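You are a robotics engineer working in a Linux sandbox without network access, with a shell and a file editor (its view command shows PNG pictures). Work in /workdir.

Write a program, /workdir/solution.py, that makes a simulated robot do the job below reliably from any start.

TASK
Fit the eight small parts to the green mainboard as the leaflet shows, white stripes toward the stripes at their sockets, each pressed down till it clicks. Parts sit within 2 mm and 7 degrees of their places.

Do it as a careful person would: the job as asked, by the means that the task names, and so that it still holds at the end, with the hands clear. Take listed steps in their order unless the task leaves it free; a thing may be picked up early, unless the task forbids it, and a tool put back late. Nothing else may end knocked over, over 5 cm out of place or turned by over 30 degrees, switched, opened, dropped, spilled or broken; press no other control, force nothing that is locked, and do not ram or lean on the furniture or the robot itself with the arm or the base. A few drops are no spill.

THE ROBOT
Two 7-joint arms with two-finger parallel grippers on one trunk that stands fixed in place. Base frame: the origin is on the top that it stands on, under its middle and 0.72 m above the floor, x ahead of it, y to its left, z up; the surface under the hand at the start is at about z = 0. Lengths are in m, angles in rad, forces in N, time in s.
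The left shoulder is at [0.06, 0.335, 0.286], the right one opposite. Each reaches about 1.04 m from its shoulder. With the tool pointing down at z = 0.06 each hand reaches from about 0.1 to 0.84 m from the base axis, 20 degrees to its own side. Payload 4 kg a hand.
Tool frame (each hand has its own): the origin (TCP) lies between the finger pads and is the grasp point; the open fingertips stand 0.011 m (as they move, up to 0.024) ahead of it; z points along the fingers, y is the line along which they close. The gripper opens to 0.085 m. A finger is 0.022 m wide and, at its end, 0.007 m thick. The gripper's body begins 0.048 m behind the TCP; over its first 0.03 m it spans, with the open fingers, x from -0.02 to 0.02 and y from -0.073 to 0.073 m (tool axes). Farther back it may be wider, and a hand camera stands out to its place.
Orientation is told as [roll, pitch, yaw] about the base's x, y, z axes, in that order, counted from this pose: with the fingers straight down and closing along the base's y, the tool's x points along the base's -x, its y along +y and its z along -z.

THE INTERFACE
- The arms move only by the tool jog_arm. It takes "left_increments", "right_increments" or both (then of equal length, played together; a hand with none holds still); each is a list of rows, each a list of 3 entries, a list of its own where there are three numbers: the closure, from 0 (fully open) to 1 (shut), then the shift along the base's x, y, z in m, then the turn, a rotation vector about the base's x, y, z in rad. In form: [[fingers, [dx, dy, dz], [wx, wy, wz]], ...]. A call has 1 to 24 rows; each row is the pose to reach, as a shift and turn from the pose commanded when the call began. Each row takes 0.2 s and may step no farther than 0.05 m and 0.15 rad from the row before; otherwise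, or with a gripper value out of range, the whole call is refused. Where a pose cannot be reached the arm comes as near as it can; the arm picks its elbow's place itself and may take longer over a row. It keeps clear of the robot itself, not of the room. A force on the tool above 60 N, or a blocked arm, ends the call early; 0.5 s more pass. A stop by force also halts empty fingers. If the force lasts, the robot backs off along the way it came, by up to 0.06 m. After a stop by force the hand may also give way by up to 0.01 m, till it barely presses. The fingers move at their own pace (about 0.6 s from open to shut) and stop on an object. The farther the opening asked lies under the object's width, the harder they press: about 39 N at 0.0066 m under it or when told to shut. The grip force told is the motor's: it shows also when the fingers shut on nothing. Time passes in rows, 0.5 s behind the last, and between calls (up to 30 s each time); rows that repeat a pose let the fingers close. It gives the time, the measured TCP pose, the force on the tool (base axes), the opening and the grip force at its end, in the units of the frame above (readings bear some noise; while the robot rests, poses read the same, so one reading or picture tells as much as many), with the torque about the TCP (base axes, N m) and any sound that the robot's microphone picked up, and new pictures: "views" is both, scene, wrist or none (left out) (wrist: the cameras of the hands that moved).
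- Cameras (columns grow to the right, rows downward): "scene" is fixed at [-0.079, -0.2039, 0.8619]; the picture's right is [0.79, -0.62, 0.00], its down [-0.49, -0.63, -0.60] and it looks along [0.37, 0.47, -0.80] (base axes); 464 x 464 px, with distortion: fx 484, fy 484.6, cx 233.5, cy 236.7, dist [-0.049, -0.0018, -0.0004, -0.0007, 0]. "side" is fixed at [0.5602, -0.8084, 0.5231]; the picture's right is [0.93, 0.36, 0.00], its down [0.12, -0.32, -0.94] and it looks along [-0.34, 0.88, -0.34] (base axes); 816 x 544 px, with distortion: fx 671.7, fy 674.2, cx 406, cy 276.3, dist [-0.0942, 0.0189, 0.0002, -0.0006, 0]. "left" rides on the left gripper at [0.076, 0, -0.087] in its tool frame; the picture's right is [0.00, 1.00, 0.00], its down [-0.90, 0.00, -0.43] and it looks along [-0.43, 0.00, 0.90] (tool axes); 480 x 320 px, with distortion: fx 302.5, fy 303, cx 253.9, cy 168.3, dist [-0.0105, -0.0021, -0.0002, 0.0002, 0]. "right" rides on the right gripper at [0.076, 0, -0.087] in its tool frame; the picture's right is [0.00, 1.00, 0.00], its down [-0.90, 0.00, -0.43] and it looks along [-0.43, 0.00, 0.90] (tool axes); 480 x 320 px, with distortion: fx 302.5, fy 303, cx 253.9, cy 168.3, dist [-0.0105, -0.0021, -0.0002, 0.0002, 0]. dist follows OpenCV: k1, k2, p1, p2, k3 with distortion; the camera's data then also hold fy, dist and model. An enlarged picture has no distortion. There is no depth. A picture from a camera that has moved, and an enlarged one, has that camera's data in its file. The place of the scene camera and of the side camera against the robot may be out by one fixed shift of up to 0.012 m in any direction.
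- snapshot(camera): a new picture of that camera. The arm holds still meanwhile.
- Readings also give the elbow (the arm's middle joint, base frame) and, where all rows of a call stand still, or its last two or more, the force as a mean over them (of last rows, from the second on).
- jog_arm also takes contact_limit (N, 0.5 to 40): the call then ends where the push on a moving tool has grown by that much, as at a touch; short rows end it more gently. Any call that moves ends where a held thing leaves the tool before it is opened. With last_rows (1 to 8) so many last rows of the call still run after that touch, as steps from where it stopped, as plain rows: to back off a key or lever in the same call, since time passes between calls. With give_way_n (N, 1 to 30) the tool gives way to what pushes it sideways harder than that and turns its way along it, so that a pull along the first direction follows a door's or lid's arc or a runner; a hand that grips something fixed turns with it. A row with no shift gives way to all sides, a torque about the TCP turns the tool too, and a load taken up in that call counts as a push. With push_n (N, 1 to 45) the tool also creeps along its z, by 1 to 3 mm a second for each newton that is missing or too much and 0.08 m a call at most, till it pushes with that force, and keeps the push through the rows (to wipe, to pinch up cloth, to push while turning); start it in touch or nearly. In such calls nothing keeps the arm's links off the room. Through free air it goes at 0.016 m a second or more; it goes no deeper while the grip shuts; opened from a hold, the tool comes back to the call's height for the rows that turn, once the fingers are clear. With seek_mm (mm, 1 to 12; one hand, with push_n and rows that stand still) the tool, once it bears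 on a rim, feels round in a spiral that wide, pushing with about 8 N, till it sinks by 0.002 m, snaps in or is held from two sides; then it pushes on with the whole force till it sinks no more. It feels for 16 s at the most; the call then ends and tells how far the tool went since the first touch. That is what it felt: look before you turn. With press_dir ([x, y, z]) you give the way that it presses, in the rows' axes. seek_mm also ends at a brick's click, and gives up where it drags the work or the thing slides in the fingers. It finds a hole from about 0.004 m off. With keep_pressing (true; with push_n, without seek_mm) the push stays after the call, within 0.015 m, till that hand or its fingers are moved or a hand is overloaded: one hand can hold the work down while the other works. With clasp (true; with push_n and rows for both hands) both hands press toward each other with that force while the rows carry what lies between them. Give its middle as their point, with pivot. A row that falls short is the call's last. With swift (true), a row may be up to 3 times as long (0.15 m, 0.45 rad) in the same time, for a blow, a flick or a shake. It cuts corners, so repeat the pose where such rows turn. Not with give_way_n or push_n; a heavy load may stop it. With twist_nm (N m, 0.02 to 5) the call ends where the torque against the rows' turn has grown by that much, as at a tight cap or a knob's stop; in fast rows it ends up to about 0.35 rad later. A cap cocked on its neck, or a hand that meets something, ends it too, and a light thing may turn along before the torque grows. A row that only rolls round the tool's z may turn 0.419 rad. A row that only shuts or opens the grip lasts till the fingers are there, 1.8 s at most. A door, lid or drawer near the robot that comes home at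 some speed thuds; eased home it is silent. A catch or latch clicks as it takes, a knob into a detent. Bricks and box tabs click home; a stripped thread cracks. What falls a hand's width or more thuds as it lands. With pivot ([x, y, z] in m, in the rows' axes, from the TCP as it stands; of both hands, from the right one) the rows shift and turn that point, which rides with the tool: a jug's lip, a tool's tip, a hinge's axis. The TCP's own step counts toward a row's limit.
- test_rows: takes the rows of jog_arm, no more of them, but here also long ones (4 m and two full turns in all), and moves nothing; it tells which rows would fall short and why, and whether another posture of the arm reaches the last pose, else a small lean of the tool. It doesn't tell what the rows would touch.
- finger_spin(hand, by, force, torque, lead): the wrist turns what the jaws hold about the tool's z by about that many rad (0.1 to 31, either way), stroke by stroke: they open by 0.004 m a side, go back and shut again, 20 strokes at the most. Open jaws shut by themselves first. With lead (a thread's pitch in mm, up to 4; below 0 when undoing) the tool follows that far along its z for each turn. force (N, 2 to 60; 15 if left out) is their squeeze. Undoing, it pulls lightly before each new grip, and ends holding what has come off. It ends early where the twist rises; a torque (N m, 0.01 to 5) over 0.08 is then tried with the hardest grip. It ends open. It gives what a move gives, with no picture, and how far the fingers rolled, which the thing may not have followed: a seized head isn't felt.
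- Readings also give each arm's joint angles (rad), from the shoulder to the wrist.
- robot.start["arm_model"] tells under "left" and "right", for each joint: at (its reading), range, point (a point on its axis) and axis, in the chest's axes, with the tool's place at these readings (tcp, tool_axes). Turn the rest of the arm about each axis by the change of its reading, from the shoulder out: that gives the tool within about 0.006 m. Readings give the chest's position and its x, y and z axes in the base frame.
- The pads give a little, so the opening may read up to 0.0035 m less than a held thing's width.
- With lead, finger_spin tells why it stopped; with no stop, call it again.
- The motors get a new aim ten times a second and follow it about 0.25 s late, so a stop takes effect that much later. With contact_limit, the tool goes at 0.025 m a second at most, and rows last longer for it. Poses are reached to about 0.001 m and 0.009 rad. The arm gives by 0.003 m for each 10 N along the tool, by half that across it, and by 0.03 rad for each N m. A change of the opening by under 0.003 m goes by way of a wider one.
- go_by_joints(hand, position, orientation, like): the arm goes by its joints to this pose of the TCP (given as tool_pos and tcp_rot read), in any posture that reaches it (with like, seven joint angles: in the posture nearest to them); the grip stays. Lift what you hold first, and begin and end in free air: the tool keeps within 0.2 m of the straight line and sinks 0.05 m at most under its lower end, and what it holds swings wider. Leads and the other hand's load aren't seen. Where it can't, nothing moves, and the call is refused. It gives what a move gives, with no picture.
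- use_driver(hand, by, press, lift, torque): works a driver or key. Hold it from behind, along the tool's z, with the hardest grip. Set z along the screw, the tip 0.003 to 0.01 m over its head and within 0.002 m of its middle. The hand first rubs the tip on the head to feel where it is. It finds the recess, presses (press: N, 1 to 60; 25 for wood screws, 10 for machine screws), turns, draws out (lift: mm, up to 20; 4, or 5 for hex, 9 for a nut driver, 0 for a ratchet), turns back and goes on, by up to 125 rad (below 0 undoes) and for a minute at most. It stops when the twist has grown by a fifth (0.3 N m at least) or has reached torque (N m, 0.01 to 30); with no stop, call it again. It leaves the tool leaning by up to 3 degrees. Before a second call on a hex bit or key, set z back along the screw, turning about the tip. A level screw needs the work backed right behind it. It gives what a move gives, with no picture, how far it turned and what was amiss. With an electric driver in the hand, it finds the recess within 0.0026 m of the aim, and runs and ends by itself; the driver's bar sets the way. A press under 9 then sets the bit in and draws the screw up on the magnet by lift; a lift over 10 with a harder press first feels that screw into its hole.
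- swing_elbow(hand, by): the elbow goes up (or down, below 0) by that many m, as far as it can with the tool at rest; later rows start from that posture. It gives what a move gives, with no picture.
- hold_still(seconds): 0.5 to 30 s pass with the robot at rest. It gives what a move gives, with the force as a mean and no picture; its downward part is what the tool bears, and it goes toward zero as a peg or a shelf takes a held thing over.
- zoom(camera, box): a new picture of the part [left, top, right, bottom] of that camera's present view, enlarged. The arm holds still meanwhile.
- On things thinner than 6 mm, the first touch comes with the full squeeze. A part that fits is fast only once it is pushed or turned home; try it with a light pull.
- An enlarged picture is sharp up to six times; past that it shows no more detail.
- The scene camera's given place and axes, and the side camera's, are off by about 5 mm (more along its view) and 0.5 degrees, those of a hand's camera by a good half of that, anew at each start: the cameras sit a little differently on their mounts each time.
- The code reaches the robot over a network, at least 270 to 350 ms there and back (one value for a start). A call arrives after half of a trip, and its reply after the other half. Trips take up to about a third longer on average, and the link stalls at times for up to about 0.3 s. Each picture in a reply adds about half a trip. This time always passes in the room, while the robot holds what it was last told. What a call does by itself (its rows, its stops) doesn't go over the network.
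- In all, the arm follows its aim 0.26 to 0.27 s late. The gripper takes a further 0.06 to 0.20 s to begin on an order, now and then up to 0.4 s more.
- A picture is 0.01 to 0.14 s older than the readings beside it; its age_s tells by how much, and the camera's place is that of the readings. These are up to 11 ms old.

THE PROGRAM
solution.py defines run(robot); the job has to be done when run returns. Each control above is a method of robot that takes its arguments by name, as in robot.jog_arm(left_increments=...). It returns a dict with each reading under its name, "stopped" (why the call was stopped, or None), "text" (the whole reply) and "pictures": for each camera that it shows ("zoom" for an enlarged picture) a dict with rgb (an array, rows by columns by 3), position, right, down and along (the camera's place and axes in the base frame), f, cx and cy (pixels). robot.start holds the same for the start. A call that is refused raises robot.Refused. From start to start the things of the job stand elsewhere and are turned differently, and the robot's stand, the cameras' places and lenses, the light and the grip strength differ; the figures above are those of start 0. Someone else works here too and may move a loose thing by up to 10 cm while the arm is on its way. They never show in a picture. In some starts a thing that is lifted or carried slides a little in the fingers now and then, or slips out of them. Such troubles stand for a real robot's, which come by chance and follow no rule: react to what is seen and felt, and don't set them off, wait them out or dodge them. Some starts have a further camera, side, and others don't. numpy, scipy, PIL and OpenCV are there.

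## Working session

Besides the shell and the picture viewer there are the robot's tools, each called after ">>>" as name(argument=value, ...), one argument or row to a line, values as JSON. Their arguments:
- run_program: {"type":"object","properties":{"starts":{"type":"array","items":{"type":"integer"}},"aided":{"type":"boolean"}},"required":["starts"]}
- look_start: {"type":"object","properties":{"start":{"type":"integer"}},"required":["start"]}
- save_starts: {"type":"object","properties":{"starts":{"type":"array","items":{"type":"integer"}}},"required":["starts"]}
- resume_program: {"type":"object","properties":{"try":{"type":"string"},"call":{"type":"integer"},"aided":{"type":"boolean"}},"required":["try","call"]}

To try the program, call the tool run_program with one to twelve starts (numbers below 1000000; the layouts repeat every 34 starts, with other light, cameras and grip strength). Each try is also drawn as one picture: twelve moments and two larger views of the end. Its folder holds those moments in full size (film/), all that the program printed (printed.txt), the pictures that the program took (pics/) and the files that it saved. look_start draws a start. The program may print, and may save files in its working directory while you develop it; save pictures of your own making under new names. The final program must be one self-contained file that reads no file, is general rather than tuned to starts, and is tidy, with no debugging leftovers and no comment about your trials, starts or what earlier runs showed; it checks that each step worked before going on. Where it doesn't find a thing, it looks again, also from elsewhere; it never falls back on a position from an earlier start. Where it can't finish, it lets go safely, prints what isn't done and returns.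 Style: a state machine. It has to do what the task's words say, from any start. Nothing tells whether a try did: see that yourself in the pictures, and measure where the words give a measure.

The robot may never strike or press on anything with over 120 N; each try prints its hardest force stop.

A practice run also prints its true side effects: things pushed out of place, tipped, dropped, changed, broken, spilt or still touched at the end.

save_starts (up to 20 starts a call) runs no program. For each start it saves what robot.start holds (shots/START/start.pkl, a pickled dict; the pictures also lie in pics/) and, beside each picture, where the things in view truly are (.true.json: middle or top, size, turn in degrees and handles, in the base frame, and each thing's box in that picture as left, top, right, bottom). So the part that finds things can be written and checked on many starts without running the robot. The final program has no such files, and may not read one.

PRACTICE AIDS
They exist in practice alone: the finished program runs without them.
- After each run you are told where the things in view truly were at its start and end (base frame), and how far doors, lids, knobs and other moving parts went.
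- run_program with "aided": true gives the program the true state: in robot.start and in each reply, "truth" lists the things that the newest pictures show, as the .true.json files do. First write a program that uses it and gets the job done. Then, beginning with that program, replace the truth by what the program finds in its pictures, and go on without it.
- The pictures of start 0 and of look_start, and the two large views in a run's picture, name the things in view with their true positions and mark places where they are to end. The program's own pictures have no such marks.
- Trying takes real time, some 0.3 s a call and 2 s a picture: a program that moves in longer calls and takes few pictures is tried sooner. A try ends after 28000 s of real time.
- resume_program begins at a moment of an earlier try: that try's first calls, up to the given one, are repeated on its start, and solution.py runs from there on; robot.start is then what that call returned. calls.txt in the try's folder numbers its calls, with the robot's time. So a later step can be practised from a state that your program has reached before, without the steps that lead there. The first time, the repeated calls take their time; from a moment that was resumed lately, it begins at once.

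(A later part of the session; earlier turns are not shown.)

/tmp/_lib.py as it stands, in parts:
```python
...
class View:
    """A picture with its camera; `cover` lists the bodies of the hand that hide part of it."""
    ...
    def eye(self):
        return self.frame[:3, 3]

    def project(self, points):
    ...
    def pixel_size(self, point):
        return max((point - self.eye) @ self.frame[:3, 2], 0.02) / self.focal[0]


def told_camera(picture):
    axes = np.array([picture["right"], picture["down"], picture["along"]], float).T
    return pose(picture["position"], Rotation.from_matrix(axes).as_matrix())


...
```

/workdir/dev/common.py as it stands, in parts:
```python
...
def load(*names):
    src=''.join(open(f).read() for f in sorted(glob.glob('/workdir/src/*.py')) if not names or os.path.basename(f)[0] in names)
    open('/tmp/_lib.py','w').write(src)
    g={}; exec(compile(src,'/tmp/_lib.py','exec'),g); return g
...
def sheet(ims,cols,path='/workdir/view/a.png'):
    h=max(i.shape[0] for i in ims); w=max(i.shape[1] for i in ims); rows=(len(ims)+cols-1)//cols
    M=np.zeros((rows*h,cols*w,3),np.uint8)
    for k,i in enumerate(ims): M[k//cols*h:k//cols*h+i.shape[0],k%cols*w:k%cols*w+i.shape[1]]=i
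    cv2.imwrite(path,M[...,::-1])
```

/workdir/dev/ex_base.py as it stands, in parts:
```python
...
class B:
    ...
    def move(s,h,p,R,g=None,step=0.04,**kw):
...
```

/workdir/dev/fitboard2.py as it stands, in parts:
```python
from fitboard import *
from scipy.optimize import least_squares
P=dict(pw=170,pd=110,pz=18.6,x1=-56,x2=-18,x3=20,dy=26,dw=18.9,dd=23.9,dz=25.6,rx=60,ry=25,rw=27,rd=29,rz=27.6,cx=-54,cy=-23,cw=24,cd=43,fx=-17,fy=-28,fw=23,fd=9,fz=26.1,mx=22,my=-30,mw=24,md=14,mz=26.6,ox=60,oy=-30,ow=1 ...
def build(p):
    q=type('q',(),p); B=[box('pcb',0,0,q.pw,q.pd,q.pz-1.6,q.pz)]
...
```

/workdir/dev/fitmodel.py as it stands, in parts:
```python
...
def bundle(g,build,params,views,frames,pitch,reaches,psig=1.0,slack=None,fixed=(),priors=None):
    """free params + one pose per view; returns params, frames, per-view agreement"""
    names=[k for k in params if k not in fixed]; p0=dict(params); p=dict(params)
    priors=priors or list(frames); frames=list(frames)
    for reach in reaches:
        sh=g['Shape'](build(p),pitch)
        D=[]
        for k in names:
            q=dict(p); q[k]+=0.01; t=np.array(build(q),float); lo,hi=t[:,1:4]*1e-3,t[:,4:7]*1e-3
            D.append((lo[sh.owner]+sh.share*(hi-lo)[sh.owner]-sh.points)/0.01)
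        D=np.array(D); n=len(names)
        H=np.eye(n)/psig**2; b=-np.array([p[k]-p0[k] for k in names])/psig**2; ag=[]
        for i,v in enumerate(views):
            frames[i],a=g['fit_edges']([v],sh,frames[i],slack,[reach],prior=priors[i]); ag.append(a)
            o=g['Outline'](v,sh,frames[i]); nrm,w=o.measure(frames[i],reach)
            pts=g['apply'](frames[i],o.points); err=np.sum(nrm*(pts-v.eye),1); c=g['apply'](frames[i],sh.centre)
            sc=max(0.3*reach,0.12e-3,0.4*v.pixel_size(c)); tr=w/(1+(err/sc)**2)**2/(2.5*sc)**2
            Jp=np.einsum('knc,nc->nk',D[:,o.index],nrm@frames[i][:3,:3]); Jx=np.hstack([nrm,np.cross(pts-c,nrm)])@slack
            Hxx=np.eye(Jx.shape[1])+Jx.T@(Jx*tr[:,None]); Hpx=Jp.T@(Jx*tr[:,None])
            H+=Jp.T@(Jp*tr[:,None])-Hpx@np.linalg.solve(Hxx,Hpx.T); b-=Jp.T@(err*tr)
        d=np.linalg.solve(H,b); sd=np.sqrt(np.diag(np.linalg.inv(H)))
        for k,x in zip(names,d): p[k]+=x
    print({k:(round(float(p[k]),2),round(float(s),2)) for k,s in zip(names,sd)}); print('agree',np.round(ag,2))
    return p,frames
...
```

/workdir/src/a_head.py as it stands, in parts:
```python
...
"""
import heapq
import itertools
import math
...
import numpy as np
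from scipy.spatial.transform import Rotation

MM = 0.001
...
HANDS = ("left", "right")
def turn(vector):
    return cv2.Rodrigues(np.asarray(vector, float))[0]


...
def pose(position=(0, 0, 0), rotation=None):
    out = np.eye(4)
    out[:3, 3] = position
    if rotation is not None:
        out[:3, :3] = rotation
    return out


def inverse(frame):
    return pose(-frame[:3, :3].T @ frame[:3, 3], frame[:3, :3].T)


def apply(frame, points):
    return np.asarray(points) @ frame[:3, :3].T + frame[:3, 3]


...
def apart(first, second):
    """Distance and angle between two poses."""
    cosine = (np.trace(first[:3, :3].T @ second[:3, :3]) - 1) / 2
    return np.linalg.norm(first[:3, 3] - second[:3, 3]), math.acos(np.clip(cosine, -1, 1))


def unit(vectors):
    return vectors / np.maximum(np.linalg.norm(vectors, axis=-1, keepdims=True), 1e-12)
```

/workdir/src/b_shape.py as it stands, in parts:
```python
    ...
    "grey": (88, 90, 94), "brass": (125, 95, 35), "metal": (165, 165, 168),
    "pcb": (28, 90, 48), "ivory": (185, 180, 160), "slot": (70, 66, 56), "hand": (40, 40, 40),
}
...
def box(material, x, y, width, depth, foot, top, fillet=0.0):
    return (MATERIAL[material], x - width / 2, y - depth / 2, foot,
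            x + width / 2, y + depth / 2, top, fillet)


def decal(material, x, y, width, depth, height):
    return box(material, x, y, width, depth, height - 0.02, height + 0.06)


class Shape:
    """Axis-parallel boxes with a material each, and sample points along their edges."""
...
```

View /workdir/view/a.png

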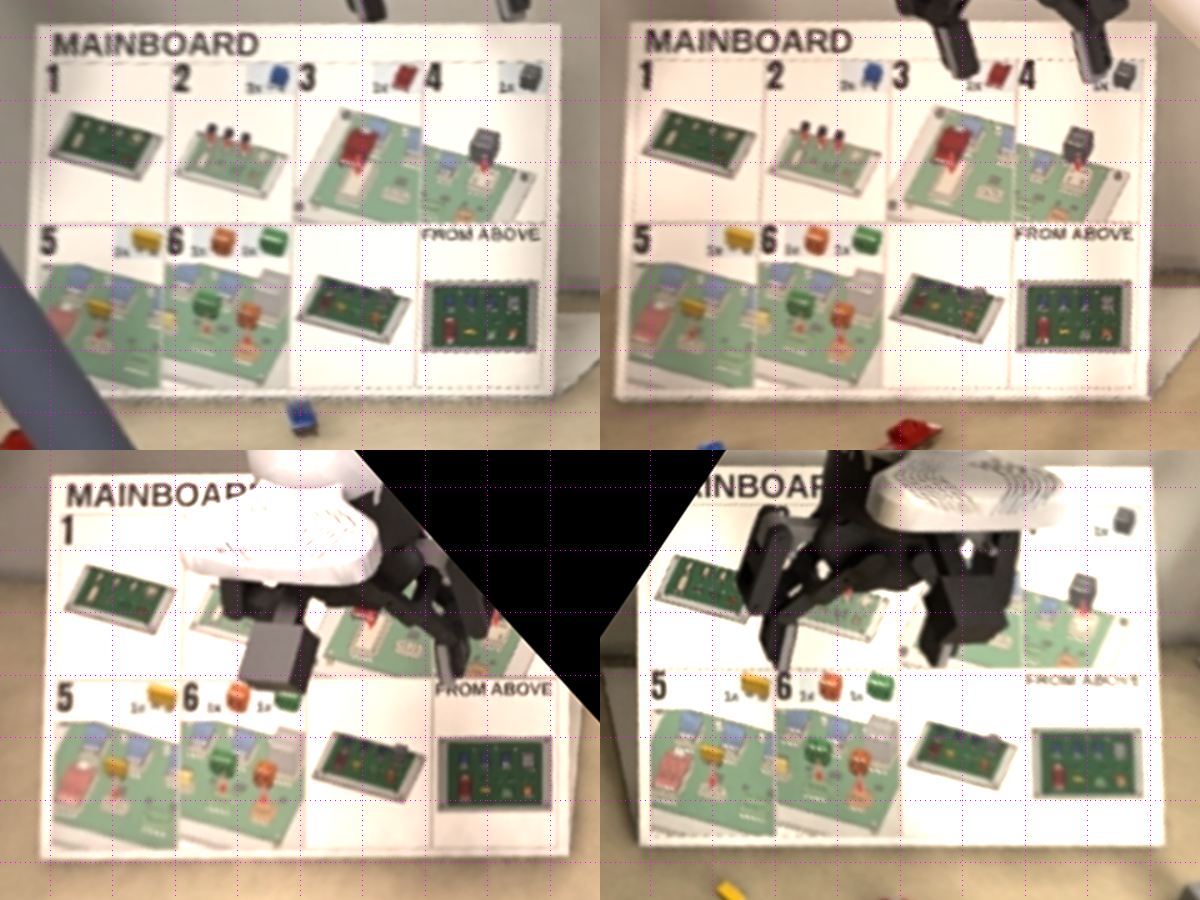

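```bash
cd /workdir; python3 - <<'E'
import re
s=open('src/a_head.py').read()
s=s.replace("import heapq\nimport itertools","import functools\nimport itertools").replace("from scipy.spatial.transform import Rotation","from scipy.optimize import least_squares\nfrom scipy.spatial import ConvexHull\nfrom scipy.spatial.transform import Rotation")
open('src/a_head.py','w').write(s)
s=open('src/b_shape.py').read()
s=s.replace('"slot": (70, 66, 56), "hand"','"print": (110, 150, 110), "hand"')
open('src/b_shape.py','w').write(s)
E
cat > src/c_models.py <<'E'
# ---------------------------------------------------------------- the things of the job


class Kind:
    """A type of part. Its origin is under its pins, z is up and the stripe lies toward -y."""

    def __init__(self, name, colour, plug, boxes, symmetric=False):
        self.name, self.colour, self.plug, self.symmetric = name, colour, plug * MM, symmetric
        self.shape = Shape(boxes)
        self.rough = Shape([row for row in boxes if max(row[4] - row[1], row[5] - row[2]) > 1], 2.0)
        self.top = self.shape.bounds[1, 2]
        volume = np.prod(self.shape.high - self.shape.low, axis=1)
        self.middle = volume @ (self.shape.high + self.shape.low) / (2 * volume.sum())
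        self.rests = self.stable_rests()

    def stable_rests(self):
        """The poses in which it can rest on the table over the origin, the usual one first."""
        planes = ConvexHull(self.shape.corners).equations
        heights = -(planes[:, :3] @ self.middle + planes[:, 3])
        downs = []
        for plane, height in zip(planes, heights):
            foot = self.middle + height * plane[:3]
            fresh = all(plane[:3] @ other > 0.98 for other in downs[:0]) and \
                all(plane[:3] @ other < 0.98 for other in downs)
            if fresh and np.max(planes[:, :3] @ foot + planes[:, 3]) < 1e-6:
                downs.append(plane[:3])
        downs.sort(key=lambda down: down @ (Y if self.symmetric else Z))
        rests = []
        for down in downs:
            rotation = Rotation.align_vectors([-Z], [down])[0].as_matrix()
            position = -rotation @ self.shape.centre
            position[2] = -(self.shape.corners @ rotation[2]).min()
            rests.append(pose(position, rotation))
        return rests


def module(pcb, sink, width, depth, row, pins, fins, sink_y, sink_width, sink_depth, top):
    boxes = [box(pcb, 0, 0, width, depth, 8.5, 10.1),
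             decal("white", 0, 1.8 - depth / 2, width - 1.9, 2.65, 10.1),
             box(sink, 0, sink_y, sink_width, sink_depth, 10.1, 12.1)]
    boxes += [box(sink, x, sink_y, 1.0, sink_depth, 12.1, top)
              for x in np.linspace(-0.5, 0.5, fins) * (sink_width - 1)]
    for x in (-row, row):
        boxes.append(box("black", x, 0, 2.54, 2.54 * pins, 6, 8.5))
        boxes += [box("brass", x, y, 0.7, 0.7, 0, 6) for y in (np.arange(pins) - (pins - 1) / 2) * 2.54]
    return boxes


def connector(colour, width, poles):
    boxes = [box(colour, 0, 0, width, 13, 7, 21, 0.5), box(colour, 0, 0.3, width - 2.5, 8.4, 0, 7),
             decal("white", 0, -4.5, width - 2.3, 2.65, 21)]
    return boxes + [box("black", x, -6.5, 3, 0.1, 11, 14.8)
                    for x in (np.arange(poles) - (poles - 1) / 2) * width / poles]


DRIVER = Kind("driver module", "blue", 6, module("navy", "blue", 15.3, 22, 6.35, 8, 5, 1.6, 14, 14, 23.1))
PROCESSOR = Kind("processor module", "red", 6, module("red", "red", 21, 42, 8.9, 15, 7, -1, 18.9, 18.4, 20.1)
                 + [box("metal", 0, 17.9, 8.2, 5.7, 10.1, 13.2, 0.9)])
RELAY = Kind("relay", "grey", 8, [
    box("grey", 0, 0, 24, 26, 8, 33, 1.2), decal("white", 0, -10, 19.2, 2.65, 33),
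    box("brass", -7.5, 6, 0.8, 6.3, 0, 8), box("brass", -7.5, -7, 0.8, 6.3, 0, 8),
    box("brass", 7.5, -7, 0.8, 6.3, 0, 8), box("brass", 5, 8, 6.3, 0.8, 0, 8)])
FUSE = Kind("flat fuse", "yellow", 6.5, [
    box("yellow", 0, 0, 19, 5, 16.5, 19, 0.5), box("yellow", 0, 0, 18.35, 4, 6.5, 16.5, 0.5),
    box("metal", -4.7, 0, 4.9, 0.7, 0, 6.5), box("metal", 4.7, 0, 4.9, 0.7, 0, 6.5)], symmetric=True)
MOTOR = Kind("motor connector", "green", 7, connector("green", 20.3, 4))
POWER = Kind("power connector", "orange", 7, connector("orange", 15.2, 2))
KINDS = (DRIVER, PROCESSOR, RELAY, FUSE, MOTOR, POWER)

# The sockets in the leaflet's order: part, colour, x, y, width, depth, top (board frame, mm).
SOCKETS = (
    (DRIVER, "ivory", -56, 26, 18.8, 23.9, 25.5), (DRIVER, "ivory", -18, 26, 18.8, 23.9, 25.5),
    (DRIVER, "ivory", 20, 26, 18.8, 23.9, 25.5), (PROCESSOR, "ivory", -54, -23, 23.7, 43, 25.5),
    (RELAY, "ivory", 60, 25, 26.9, 29, 27.5), (FUSE, "ivory", -17, -28, 22.8, 8.9, 26.5),
    (MOTOR, "green", 22, -30, 23.9, 13.9, 26.5), (POWER, "orange", 60, -30, 18.9, 13.9, 26.5))
PCB_TOP = 18.0


def board_boxes():
    boxes = [box("pcb", 0, 0, 169.9, 109.9, PCB_TOP - 1.6, PCB_TOP)]
    for kind, colour, x, y, width, depth, top in SOCKETS:
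        boxes.append(box(colour, x, y, width, depth, PCB_TOP, top))
        if not kind.symmetric:
            boxes.append(decal("white", x, y - depth / 2 - 2.52, width - 1.65, 2.7, PCB_TOP))
    chips = ((-20, -8, 9, 7), (6, -10, 5, 4), (30, -9, 10, 6), (52, -10, 4, 6), (70, -10, 6, 4))
    return boxes + [box("black", *chip, PCB_TOP, PCB_TOP + 1.2) for chip in chips]


BOARD, ROUGH_BOARD = Shape(board_boxes(), 1.5), Shape(board_boxes(), 5.0)

# The leaflet's sheet with its larger pictures, and how the sheet leans on its foot edge.
LEAFLET = Shape([box("white", 0, 148.5, 420, 297, -1, 0), decal("pcb", 150, 65, 88, 56, 0),
                 decal("pcb", 48, 66, 66, 34, 0), decal("pcb", -153, 201, 66, 36, 0),
                 decal("print", -108, 56, 188, 92, 0), decal("print", 90, 172, 150, 62, 0)], 8.0)
LEAN = pose(rotation=turn(math.radians(63) * X))


E
python3 - <<'E'
s=open('/workdir/src/c_models.py').read()
s=s.replace('''            fresh = all(plane[:3] @ other > 0.98 for other in downs[:0]) and \\
                all(plane[:3] @ other < 0.98 for other in downs)
''','''            fresh = all(plane[:3] @ other < 0.98 for other in downs)
''')
open('/workdir/src/c_models.py','w').write(s)
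E
cat > src/g_arm.py <<'E'
# ---------------------------------------------------------------- arm model

SHOULDER = {"left": np.array([0.06, 0.33, 0.286]), "right": np.array([0.06, -0.33, 0.286])}
SENSE = {"left": np.array([-1, 1, 1, 1, 1, 1, 1]), "right": np.array([1, 1, -1, 1, -1, 1, -1])}
UPPER_ARM, FOREARM, HAND_LENGTH = 0.4208, 0.3144, 0.3095
JOINT_HIGH = np.array([3.054, 2.199, 3.054, 2.531, 3.054, 2.042, 3.054])
JOINT_LOW = np.array([-3.054, -2.199, -3.054, 0.25, -3.054, -2.042, -3.054])
SWIVELS = np.repeat([0.0, -0.3, 0.3, -0.6, 0.6, -0.95, 0.95], 2)
BRANCHES = np.resize([1, -1], len(SWIVELS))
HALF_TURN = np.diag([-1.0, -1.0, 1.0])
TOOL_DOWN = np.diag([-1.0, 1.0, -1.0])
NOMINAL_MOUNT = pose((0.076, 0, -0.087), turn(-0.4451 * Y) @ turn(math.pi / 2 * Z))
FULL_OPENING = 0.085


def about(axis, angles):
    """Rotation matrices about the x (0), y (1) or z (2) axis for an array of angles."""
    out = np.zeros(np.shape(angles) + (3, 3))
    first, second = (axis + 1) % 3, (axis + 2) % 3
    out[..., axis, axis] = 1
    out[..., first, first] = out[..., second, second] = np.cos(angles)
    out[..., second, first] = np.sin(angles)
    out[..., first, second] = -out[..., second, first]
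    return out


def poses(positions, rotations):
    out = np.zeros(np.broadcast_shapes(positions.shape[:-1], rotations.shape[:-2]) + (4, 4))
    out[..., :3, :3], out[..., :3, 3], out[..., 3, 3] = rotations, positions, 1
    return out


def forward(hand, joints):
    """Elbow, wrist and tool pose for joint angles (..., 7)."""
    q = np.moveaxis(joints * SENSE[hand], -1, 0)
    upper = about(2, q[0]) @ about(1, q[1])
    lower = upper @ about(2, q[2]) @ about(1, q[3])
    tool = lower @ about(2, q[4]) @ about(1, q[5]) @ about(2, q[6]) @ HALF_TURN
    elbow = SHOULDER[hand] + UPPER_ARM * upper[..., 2]
    wrist = elbow + FOREARM * lower[..., 2]
    return elbow, wrist, poses(wrist + HAND_LENGTH * tool[..., 2], tool)


def postures(hand, tools):
    """Joint angles (..., posture, 7) for tool poses, over all elbow swivels and wrist branches."""
    rotation = tools[..., None, :3, :3]
    span = tools[..., None, :3, 3] - HAND_LENGTH * rotation[..., 2] - SHOULDER[hand]
    length = np.linalg.norm(span, axis=-1, keepdims=True)
    along = span / length
    up = unit(Z - along[..., 2:] * along)
    foot = (length ** 2 + UPPER_ARM ** 2 - FOREARM ** 2) / (2 * length)
    outward = np.cos(SWIVELS)[:, None] * up + np.sin(SWIVELS)[:, None] * np.cross(along, up)
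    upper = unit(foot * along + np.sqrt(np.maximum(UPPER_ARM ** 2 - foot ** 2, 0)) * outward)
    lower = unit(span - UPPER_ARM * upper)
    ahead = np.where(np.sum(upper[..., :2] * along[..., :2], axis=-1) < 0, -1, 1)
    q1, q2 = np.arctan2(ahead * upper[..., 1], ahead * upper[..., 0]), ahead * np.arccos(upper[..., 2])
    frame = about(2, q1) @ about(1, q2)
    bent = np.einsum("...ij,...i->...j", frame, lower)
    q3, q4 = np.arctan2(bent[..., 1], bent[..., 0]), np.arccos(np.clip(bent[..., 2], -1, 1))
    rest = np.swapaxes(frame @ about(2, q3) @ about(1, q4), -1, -2) @ rotation @ HALF_TURN
    q5 = np.arctan2(BRANCHES * rest[..., 1, 2], BRANCHES * rest[..., 0, 2])
    q6 = BRANCHES * np.arccos(np.clip(rest[..., 2, 2], -1, 1))
    q7 = np.arctan2(BRANCHES * rest[..., 2, 1], -BRANCHES * rest[..., 2, 0])
    q4 = np.where(length[..., 0] < UPPER_ARM - FOREARM + 0.01, math.pi, q4)
    return np.stack([q1, q2, q3, q4, q5, q6, q7], -1) * SENSE[hand]


def joint_room(joints):
    return np.minimum(JOINT_HIGH - joints, joints - JOINT_LOW).min(-1)


def tip_reach(opening):
    """How far the fingertips stand ahead of the TCP; they swing forward as they shut."""
    return math.sqrt(0.0575 ** 2 - (opening / 2 - 0.0057) ** 2) - 0.0331


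def hand_balls(opening, spread=0.0):
    """Balls (x, y, z, radius) that cover the hand, with a margin that grows away from the tips.

    The fingers are covered from this opening to one that is wider by `spread`.
    """
    balls = [(0, 0, -78, 30), (0, 0, -115, 48), (76, 0, -87, 27), (52, 0, -112, 25), (-48, 0, -120, 34),
             (0, 0, -165, 54), (52, 24, -168, 36), (52, -24, -168, 36), (0, 0, -215, 54), (0, 0, -262, 56)]
    for width in {opening, opening + spread}:
        pad, tip = width / 2 / MM, tip_reach(width) / MM
        for side in (-1, 1):
            balls += [(x, side * (pad + 3.5), tip - 3.2, 3.2) for x in (-7.8, 0, 7.8)]
            balls += [(x, side * (pad + 7), tip - back, 7) for x in (-4.5, 4.5) for back in (14, 26)]
            balls += [(0, side * (pad + 14), tip - 46, 21), (0, side * (44 + pad / 4), -68, 25)]
    return np.array(balls) * MM


def load_balls(kind, held):
    """Balls that cover a part held at this pose in the tool frame."""
    low, high = kind.shape.bounds
    radius = kind.shape.size.min() / 4 + MM
    spans = [np.linspace(a + radius - MM, b - radius + MM, 2 + (b - a > 5 * radius)) for a, b in zip(low, high)]
    centres = apply(held, list(itertools.product(*spans)))
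    return np.column_stack([centres, np.full(len(centres), radius)])


def arm_balls(hand, elbow, wrist):
    """Centres (..., n, 3) and radii of balls along the upper arm and the forearm."""
    upper, lower = np.linspace(0.45, 1, 4)[:, None], np.linspace(0.2, 1, 5)[:, None]
    elbow, wrist = elbow[..., None, :], wrist[..., None, :]
    centres = np.concatenate([SHOULDER[hand] + upper * (elbow - SHOULDER[hand]), elbow + lower * (wrist - elbow)], -2)
    return centres, np.array([0.06, 0.06, 0.062, 0.072, 0.062, 0.058, 0.056, 0.056, 0.06])


def carried(tools, balls):
    """Centres (..., n, 3) of balls that ride with the tool."""
    return balls[:, :3] @ np.swapaxes(tools[..., :3, :3], -1, -2) + tools[..., None, :3, 3]


# ---------------------------------------------------------------- clearance


def block(frame, low, high, rounding=0.0):
    """An obstacle: the box from low to high in a frame, grown by `rounding`."""
    low, high = np.array(low, float), np.array(high, float)
    return inverse(frame @ pose((low + high) / 2)), (high - low) / 2, rounding


def capsule(start, end, radius):
    line = np.subtract(end, start)
    rotation = Rotation.align_vectors([line], [Z])[0].as_matrix()
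    return block(pose(start, rotation), (0, 0, 0), (0, 0, np.linalg.norm(line)), radius)


def gap(centres, radii, blocks):
    """Least distance from a set of balls (..., n, 3) to any of the blocks."""
    flat = centres.reshape(-1, 3)
    nearest = np.full(len(flat), 1.0)
    low, high = flat.min(0), flat.max(0)
    middle, reach = (low + high) / 2, np.linalg.norm(high - low) / 2 + 0.15
    for frame, half, rounding in blocks:
        if np.linalg.norm(np.maximum(np.abs(apply(frame, middle)) - half, 0)) < reach + rounding:
            beyond = np.abs(flat @ frame[:3, :3].T + frame[:3, 3]) - half
            outside = np.maximum(beyond, 0)
            distance = np.sqrt(np.einsum("nc,nc->n", outside, outside)) + np.minimum(beyond.max(1), 0)
            nearest = np.minimum(nearest, distance - rounding)
    return (nearest.reshape(centres.shape[:-1]) - radii).min(-1)


def own_gap(hand, elbow, centres, radii):
    """Least distance from the hand's balls to its own upper arm."""
    line = (elbow - SHOULDER[hand])[..., None, :]
    offset = centres - SHOULDER[hand]
    share = np.clip(np.sum(offset * line, axis=-1, keepdims=True) / UPPER_ARM ** 2, 0, 1)
    return (np.linalg.norm(offset - share * line, axis=-1) - radii - 0.052).min(-1)


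def robot_blocks():
    """The table top and the parts of the robot that never move."""
    blocks = [block(pose(), (-3, -3, -1), (3, 3, 0)), capsule((0, 0, -0.1), (0, 0, 0.06), 0.053),
              block(pose(), (-0.11, -0.032, 0.075), (0.072, 0.032, 0.125), 0.004),
              capsule((-0.03, 0, 0.1), (-0.2, 0, 0.9), 0.035)]
    for shoulder in SHOULDER.values():
        blocks += [capsule(shoulder * (1, 1, 0), shoulder, 0.048), capsule(shoulder - 0.03 * Z, shoulder, 0.066)]
    return blocks


def arm_blocks(hand, joints):
    elbow, wrist, tool = forward(hand, joints)
    return [capsule(SHOULDER[hand], elbow, 0.07), capsule(elbow, wrist, 0.065),
            capsule(wrist, apply(tool, -0.15 * Z), 0.06), block(tool, (-0.06, -0.07, -0.19), (0.09, 0.07, 0.02), 0.01)]


E
cat > dev/armchk.py <<'E'
from common import *
g=load('a','b','c','d','e','g'); globals().update({k:v for k,v in g.items() if k[0]!='_'})
for k in KINDS: print(k.name,[np.round(r[2,:3],2).tolist() for r in k.rests])
print([round(tip_reach(w)*1000,1) for w in(0,.014,.019,.03,.043,.085)])
def tool(r,h): return pose(r[h+'_tool_pos'],Rotation.from_euler('xyz',r[h+'_tcp_rot']).as_matrix()@TOOL_DOWN)
L=pickle.load(open('runs/006_start0/log.pkl','rb')); E=[]
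for e in L[::3]:
    r=e['read']; q=np.array(r['right_joint angles']); el,w,t=forward('right',q); Q=postures('right',t)
    E.append((*apart(t,tool(r,'right')),np.linalg.norm(el-r['right_elbow']),np.abs(forward('right',Q)[2]-t).max(),np.abs(Q-q).max(1).min()))
print(np.max(E,0),np.mean(E,0)); print(inverse(tool(L[0]['read'],'right'))@told_camera(L[0]['pic'])@inverse(NOMINAL_MOUNT))
ims=[]
for i,c in((0,'side'),(4,'side'),(22,'side'),(31,'side')):
    st=pickle.load(open(f'shots/{i}/start.pkl','rb')); v=View(st['pictures'][c]); im=np.clip(v.rgb*140/np.median(v.rgb.max(-1)),0,255).astype('u1')
    for h in HANDS:
        el,w,t=forward(h,np.array(st[h+'_joint angles'])); B=hand_balls(.085); C,R=arm_balls(h,el,w)
        for p,r in list(zip(carried(t,B),B[:,3]))+list(zip(C,R)):
            if (p-v.eye)@v.frame[:3,2]>.1: cv2.circle(im,tuple(np.rint(v.project(p)).astype(int)),int(r/v.pixel_size(p)),(0,255,255),1)
    for F,half,r in robot_blocks()[1:]:
        for p in apply(inverse(F),np.array(list(itertools.product((-1,1),(-1,1),(-1,0,1))))*half):
            if (p-v.eye)@v.frame[:3,2]>.1: cv2.circle(im,tuple(np.rint(v.project(p)).astype(int)),int(r/v.pixel_size(p)),(255,0,255),1)
    ims.append(im)
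sheet(ims,2)
E
rm -f view/a.png; python3 dev/armchk.py
```

```text
driver module [[0.0, 0.0, 1.0], [-1.0, 0.0, -0.05], [1.0, 0.0, -0.05], [-0.0, -0.98, -0.18], [0.0, 0.92, -0.4], [-0.0, 0.0, -1.0]]
processor module [[0.0, 0.0, 1.0], [0.0, 0.95, 0.32], [-0.0, -0.95, 0.32], [-0.0, -1.0, -0.08], [-0.99, 0.0, -0.1], [0.99, 0.0, -0.1], [-0.0, 0.0, -1.0]]
relay [[0.0, 0.0, 1.0], [1.0, 0.0, 0.0], [0.0, 1.0, 0.0], [-0.0, -1.0, 0.0], [-1.0, 0.0, 0.0], [-0.0, -0.0, -1.0]]
flat fuse [[0.0, 1.0, 0.05], [-1.0, 0.0, 0.03], [1.0, 0.0, 0.03], [0.0, 0.0, 1.0], [-0.0, 0.0, -1.0], [-0.0, -1.0, 0.05]]
motor connector [[0.0, 0.0, 1.0], [-0.0, -1.0, 0.0], [1.0, 0.0, 0.0], [-1.0, 0.0, 0.0], [0.0, 1.0, 0.0], [-0.0, -0.01, -1.0]]
power connector [[0.0, 0.0, 1.0], [-0.0, -1.0, 0.0], [1.0, 0.0, 0.0], [-1.0, 0.0, 0.0], [0.0, 1.0, 0.0], [-0.0, -0.01, -1.0]]
[24.1, 24.4, 24.3, 23.6, 22.2, 11.1]
[0.002 0.003 0.008 0.    0.075] [0.002 0.002 0.006 0.    0.027]
[[ 1.    -0.001 -0.     0.001]
 [ 0.001  1.     0.002 -0.001]
 [ 0.    -0.002  1.     0.001]
 [ 0.     0.     0.     1.   ]]
```

View /workdir/view/a.png

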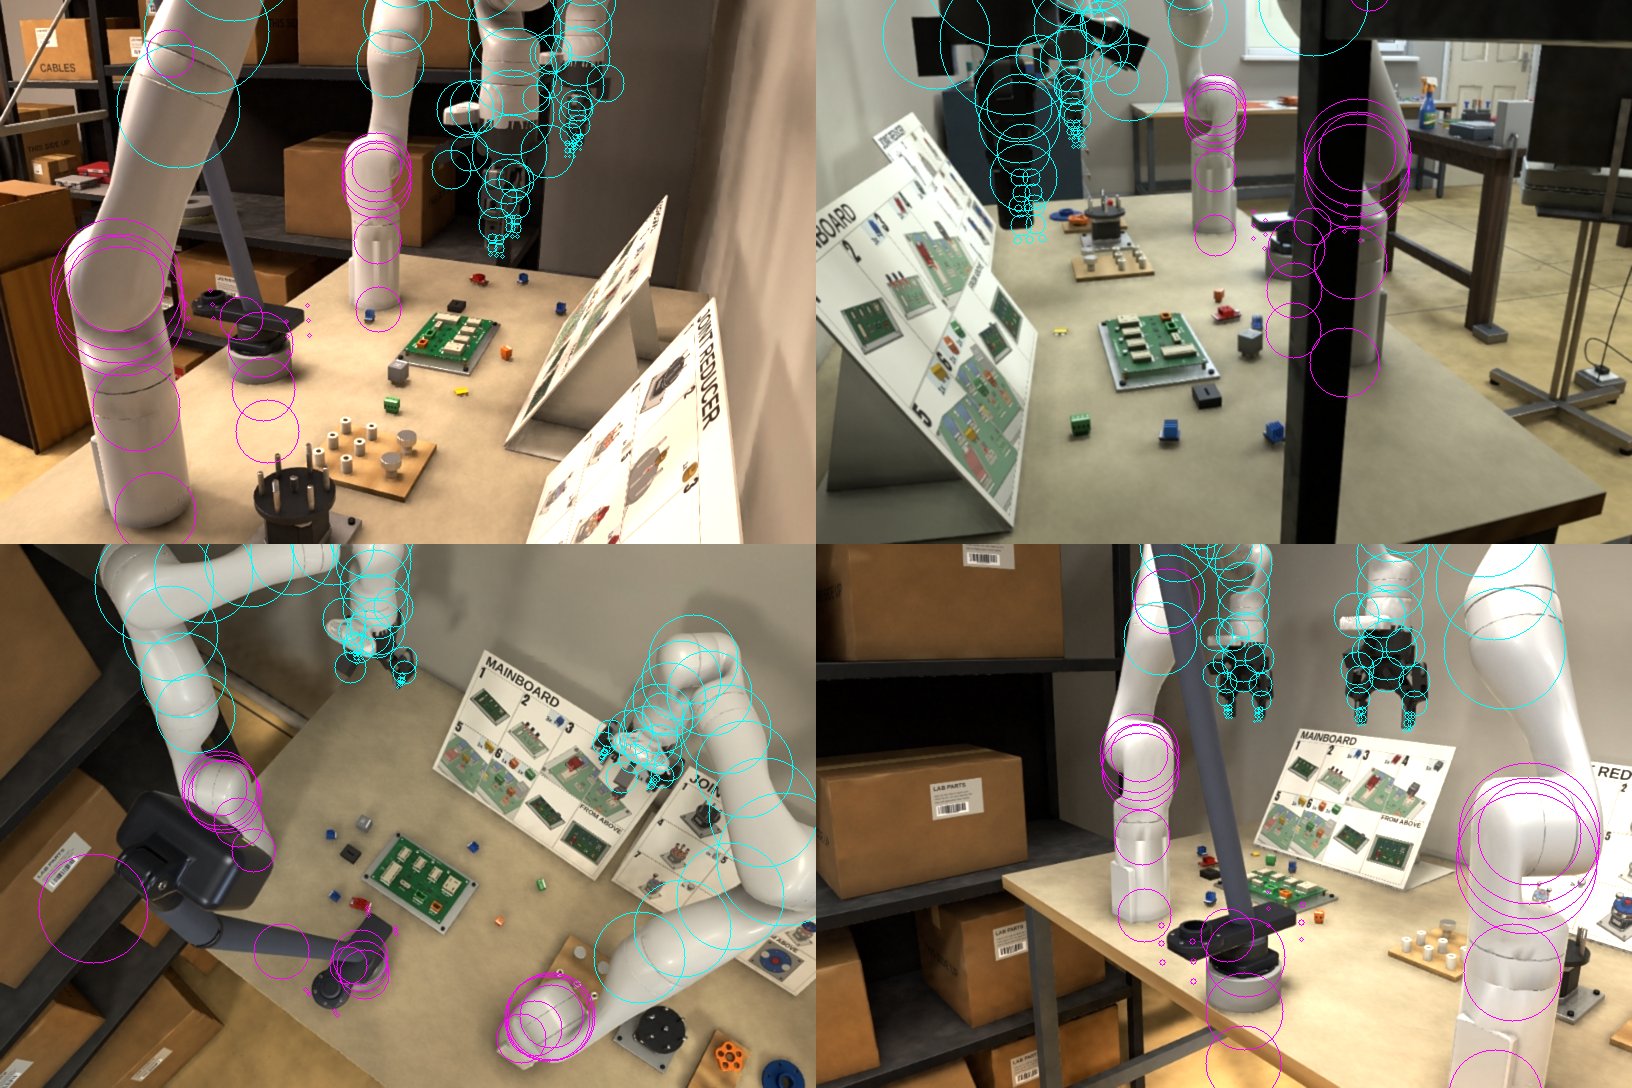

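```bash
cd /workdir; python3 - <<'E'
s=open('/workdir/src/g_arm.py').read()
s=s.replace("capsule((-0.03, 0, 0.1), (-0.2, 0, 0.9), 0.035)]","capsule((0, 0, 0.12), (-0.16, 0, 0.9), 0.03), capsule((-0.1, -0.05, 0.97), (-0.1, 0.05, 0.97), 0.1)]")
open('/workdir/src/g_arm.py','w').write(s)
E
cat > dev/armchk2.py <<'E'
from common import *
g=load('a','b','c','d','e','g'); globals().update({k:v for k,v in g.items() if k[0]!='_'})
L=[e for e in pickle.load(open('runs/005_start0/log.pkl','rb')) if e['tag']=='robot']; print([e['cam'] for e in L])
ims=[]
for e in L[:8]:
    st=e['read']; v=View(e['pic']); im=np.clip(v.rgb*140/np.median(v.rgb.max(-1)),0,255).astype('u1')
    for h in HANDS:
        el,w,t=forward(h,np.array(st[h+'_joint angles'])); B=hand_balls(.085); C,R=arm_balls(h,el,w)
        for p,r in list(zip(carried(t,B),B[:,3]))+list(zip(C,R)):
            if (p-v.eye)@v.frame[:3,2]>.1: cv2.circle(im,tuple(np.rint(v.project(p)).astype(int)),int(r/v.pixel_size(p)),(0,255,255),1)
    for F,half,r in robot_blocks()[1:]:
        for p in apply(inverse(F),np.array(list(itertools.product((-1,1),(-1,1),(-1,0,1))))*half):
            if (p-v.eye)@v.frame[:3,2]>.1: cv2.circle(im,tuple(np.rint(v.project(p)).astype(int)),int(r/v.pixel_size(p)),(255,0,255),1)
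    k=340/im.shape[0]; ims.append(cv2.resize(im,None,fx=k,fy=k,interpolation=cv2.INTER_AREA))
sheet(ims,3)
E
rm -f view/a.png; python3 dev/armchk2.py
```

```text
['scene', 'scene', 'scene', 'side', 'side', 'side', 'scene', 'scene', 'scene', 'side', 'side', 'side']
```

View /workdir/view/a.png

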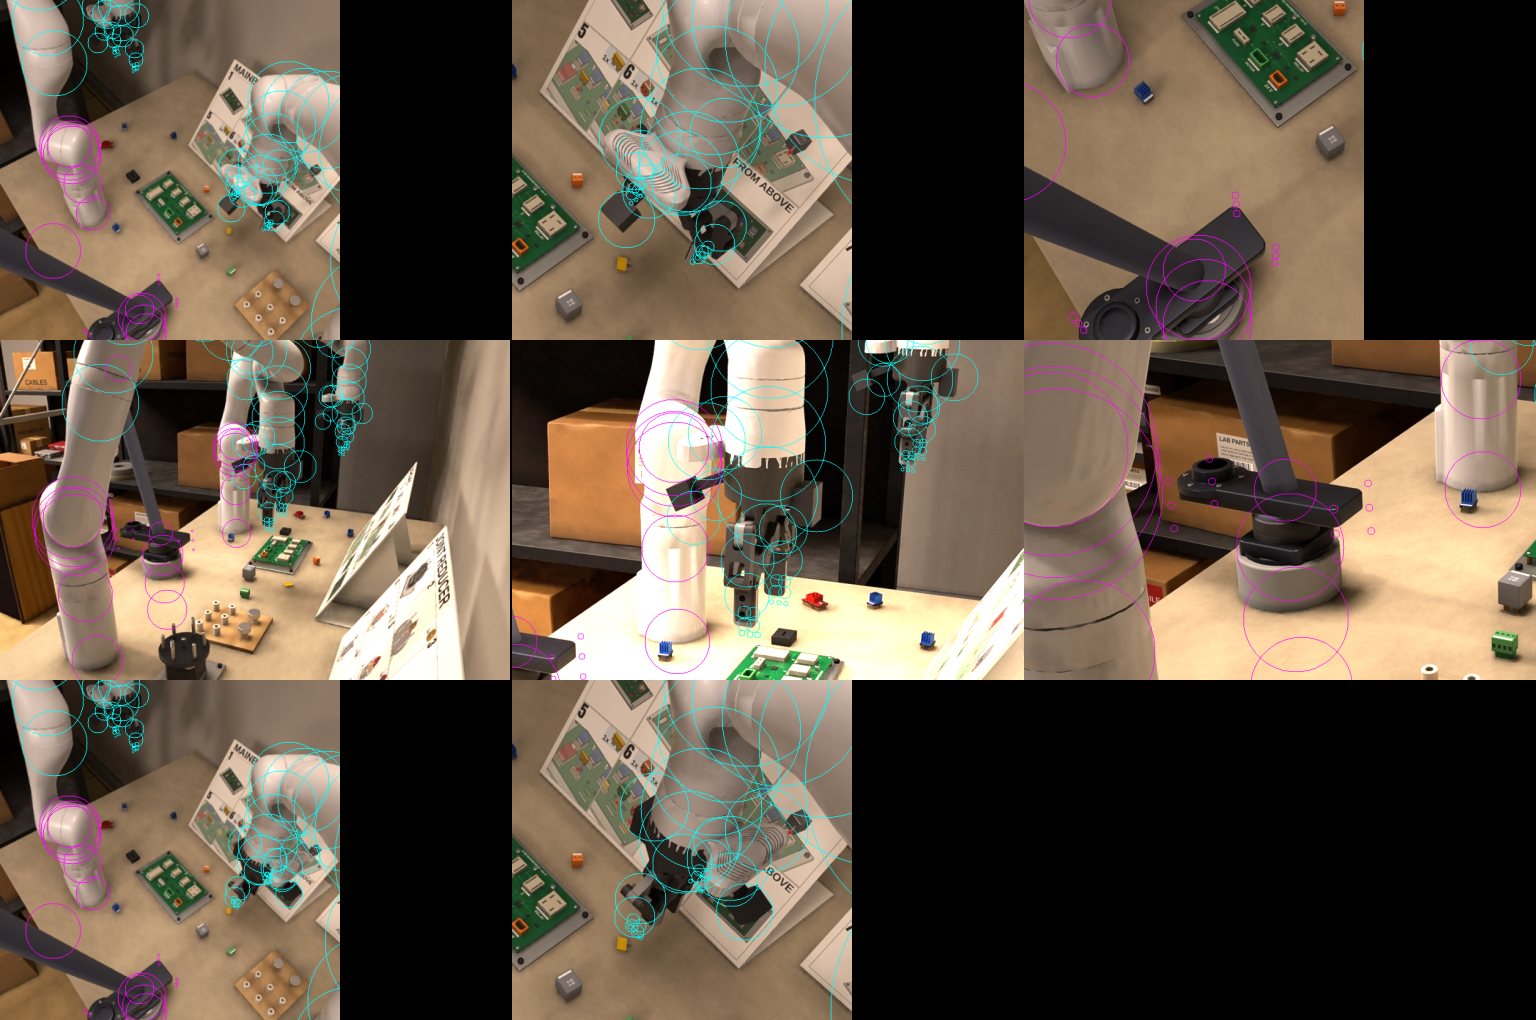

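```bash
cd /workdir; python3 - <<'E'
s=open('/workdir/src/g_arm.py').read()
s=s.replace("(76, 0, -87, 27)","(81, 0, -98, 27)").replace("block(pose(), (-0.11, -0.032, 0.075), (0.072, 0.032, 0.125), 0.004)","block(pose(), (-0.1, -0.03, 0.08), (0.068, 0.03, 0.116), 0.003)").replace("capsule((0, 0, -0.1), (0, 0, 0.06), 0.053)","capsule((0, 0, 0), (0, 0, 0.045), 0.054)")
open('/workdir/src/g_arm.py','w').write(s)
E
cat > dev/truth.py <<'E'
from common import *
def things(i):
    th={}
    for f in glob.glob(f'/workdir/shots/{i}/pics/*.true.json'):
        for t in json.load(open(f))['things']: th[(t['name'],tuple(t['centre']))]=t
    return list(th.values())
def board(i):
    for t in things(i):
        if t['name']=='peg holder': return np.array(t['centre'][:2]+[0])+[-0.010,0.365,0]
        if t['name']=='fuse holder': return np.array(t['centre'][:2]+[0])+[0.035,-0.15,0]
if __name__=='__main__':
    import collections; A=collections.defaultdict(list)
    for i in range(34):
        b=board(i); P=[t for t in things(i) if any(w in t['name'] for w in('module','relay','flat fuse','connector'))]
        for t in things(i): A[t['name']].append(np.r_[np.array(t['centre'])-b,t['foot_top_z'][1],t['size'][:2]])
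        C=np.array([t['centre'][:2] for t in P]); D=np.linalg.norm(C[:,None]-C,axis=2)+np.eye(len(C))
        print(i,b[:2],len(P),'mind',D.min().round(3),end=' | ')
    print()
    for k,v in A.items(): v=np.array(v); print(k,len(v),v.min(0)[:2],v.max(0))
E
python3 dev/truth.py
```

```text
0 [0.255 0.205] 8 mind 0.086 | 1 [0.305 0.255] 8 mind 0.051 | 2 [0.255 0.305] 8 mind 0.077 | 3 [0.255 0.205] 7 mind 0.052 | 4 [0.305 0.255] 8 mind 0.058 | 5 [0.205 0.055] 8 mind 0.056 | 6 [0.255 0.205] 8 mind 0.066 | 7 [0.205 0.155] 8 mind 0.058 | 8 [0.255 0.205] 8 mind 0.048 | 9 [0.205 0.355] 8 mind 0.042 | 10 [0.205 0.055] 8 mind 0.058 | 11 [0.205 0.055] 8 mind 0.047 | 12 [0.205 0.155] 8 mind 0.077 | 13 [0.255 0.305] 8 mind 0.054 | 14 [0.255 0.205] 8 mind 0.064 | 15 [0.305 0.255] 8 mind 0.077 | 16 [0.205 0.355] 8 mind 0.057 | 17 [0.255 0.205] 8 mind 0.062 | 18 [0.255 0.205] 8 mind 0.055 | 19 [0.255 0.305] 8 mind 0.055 | 20 [0.205 0.555] 8 mind 0.057 | 21 [0.205 0.055] 8 mind 0.032 | 22 [0.205 0.005] 8 mind 0.053 | 23 [0.205 0.355] 8 mind 0.064 | 24 [0.205 0.355] 8 mind 0.055 | 25 [0.205 0.055] 8 mind 0.052 | 26 [0.255 0.205] 8 mind 0.031 | 27 [0.205 0.355] 8 mind 0.042 | 28 [0.255 0.205] 8 mind 0.074 | 29 [0.255 0.205] 8 mind 0.07 | 30 [0.205 0.255] 8 mind 0.055 | 31 [0.305 0.255] 8 mind 0.062 | 32 [0.255 0.205] 8 mind 0.07 | 33 [0.205 0.555] 8 mind 0.082 | 
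driver module 102 [-0.225 -0.199] [0.211 0.334 0.012 0.023 0.015 0.022]
processor module 34 [-0.177 -0.075] [0.171 0.314 0.01  0.02  0.021 0.042]
plug-in relay 34 [-0.231 -0.252] [0.17  0.163 0.017 0.033 0.024 0.026]
flat fuse 33 [-0.154 -0.175] [0.19  0.348 0.005 0.01  0.019 0.005]
motor connector 34 [-0.135 -0.265] [0.165 0.181 0.011 0.021 0.02  0.013]
power connector 34 [-0.212 -0.267] [0.149 0.111 0.011 0.021 0.015 0.013]
mainboard leaflet 27 [ 0.264 -0.089] [0.323 0.101 0.133 0.265 0.42  0.193]
thumb nut 61 [ 0.05  -0.391] [ 0.05  -0.339  0.022  0.035  0.025  0.025]
ring roller 108 [-0.042 -0.403] [-0.004 -0.327  0.019  0.029  0.014  0.013]
peg holder 29 [ 0.01  -0.365] [ 0.01  -0.365  0.008  0.015  0.116  0.14 ]
fuse holder 15 [-0.035  0.15 ] [-0.035  0.15   0.007  0.013  0.034  0.028]
reducer leaflet 10 [ 0.324 -0.53 ] [ 0.324 -0.53   0.133  0.265  0.42   0.193]
lobed disc 2 [ 0.042 -0.668] [ 0.042 -0.668  0.022  0.027  0.053  0.054]
disc holder 1 [ 0.01 -0.67] [ 0.01  -0.67   0.011  0.021  0.076  0.14 ]
```

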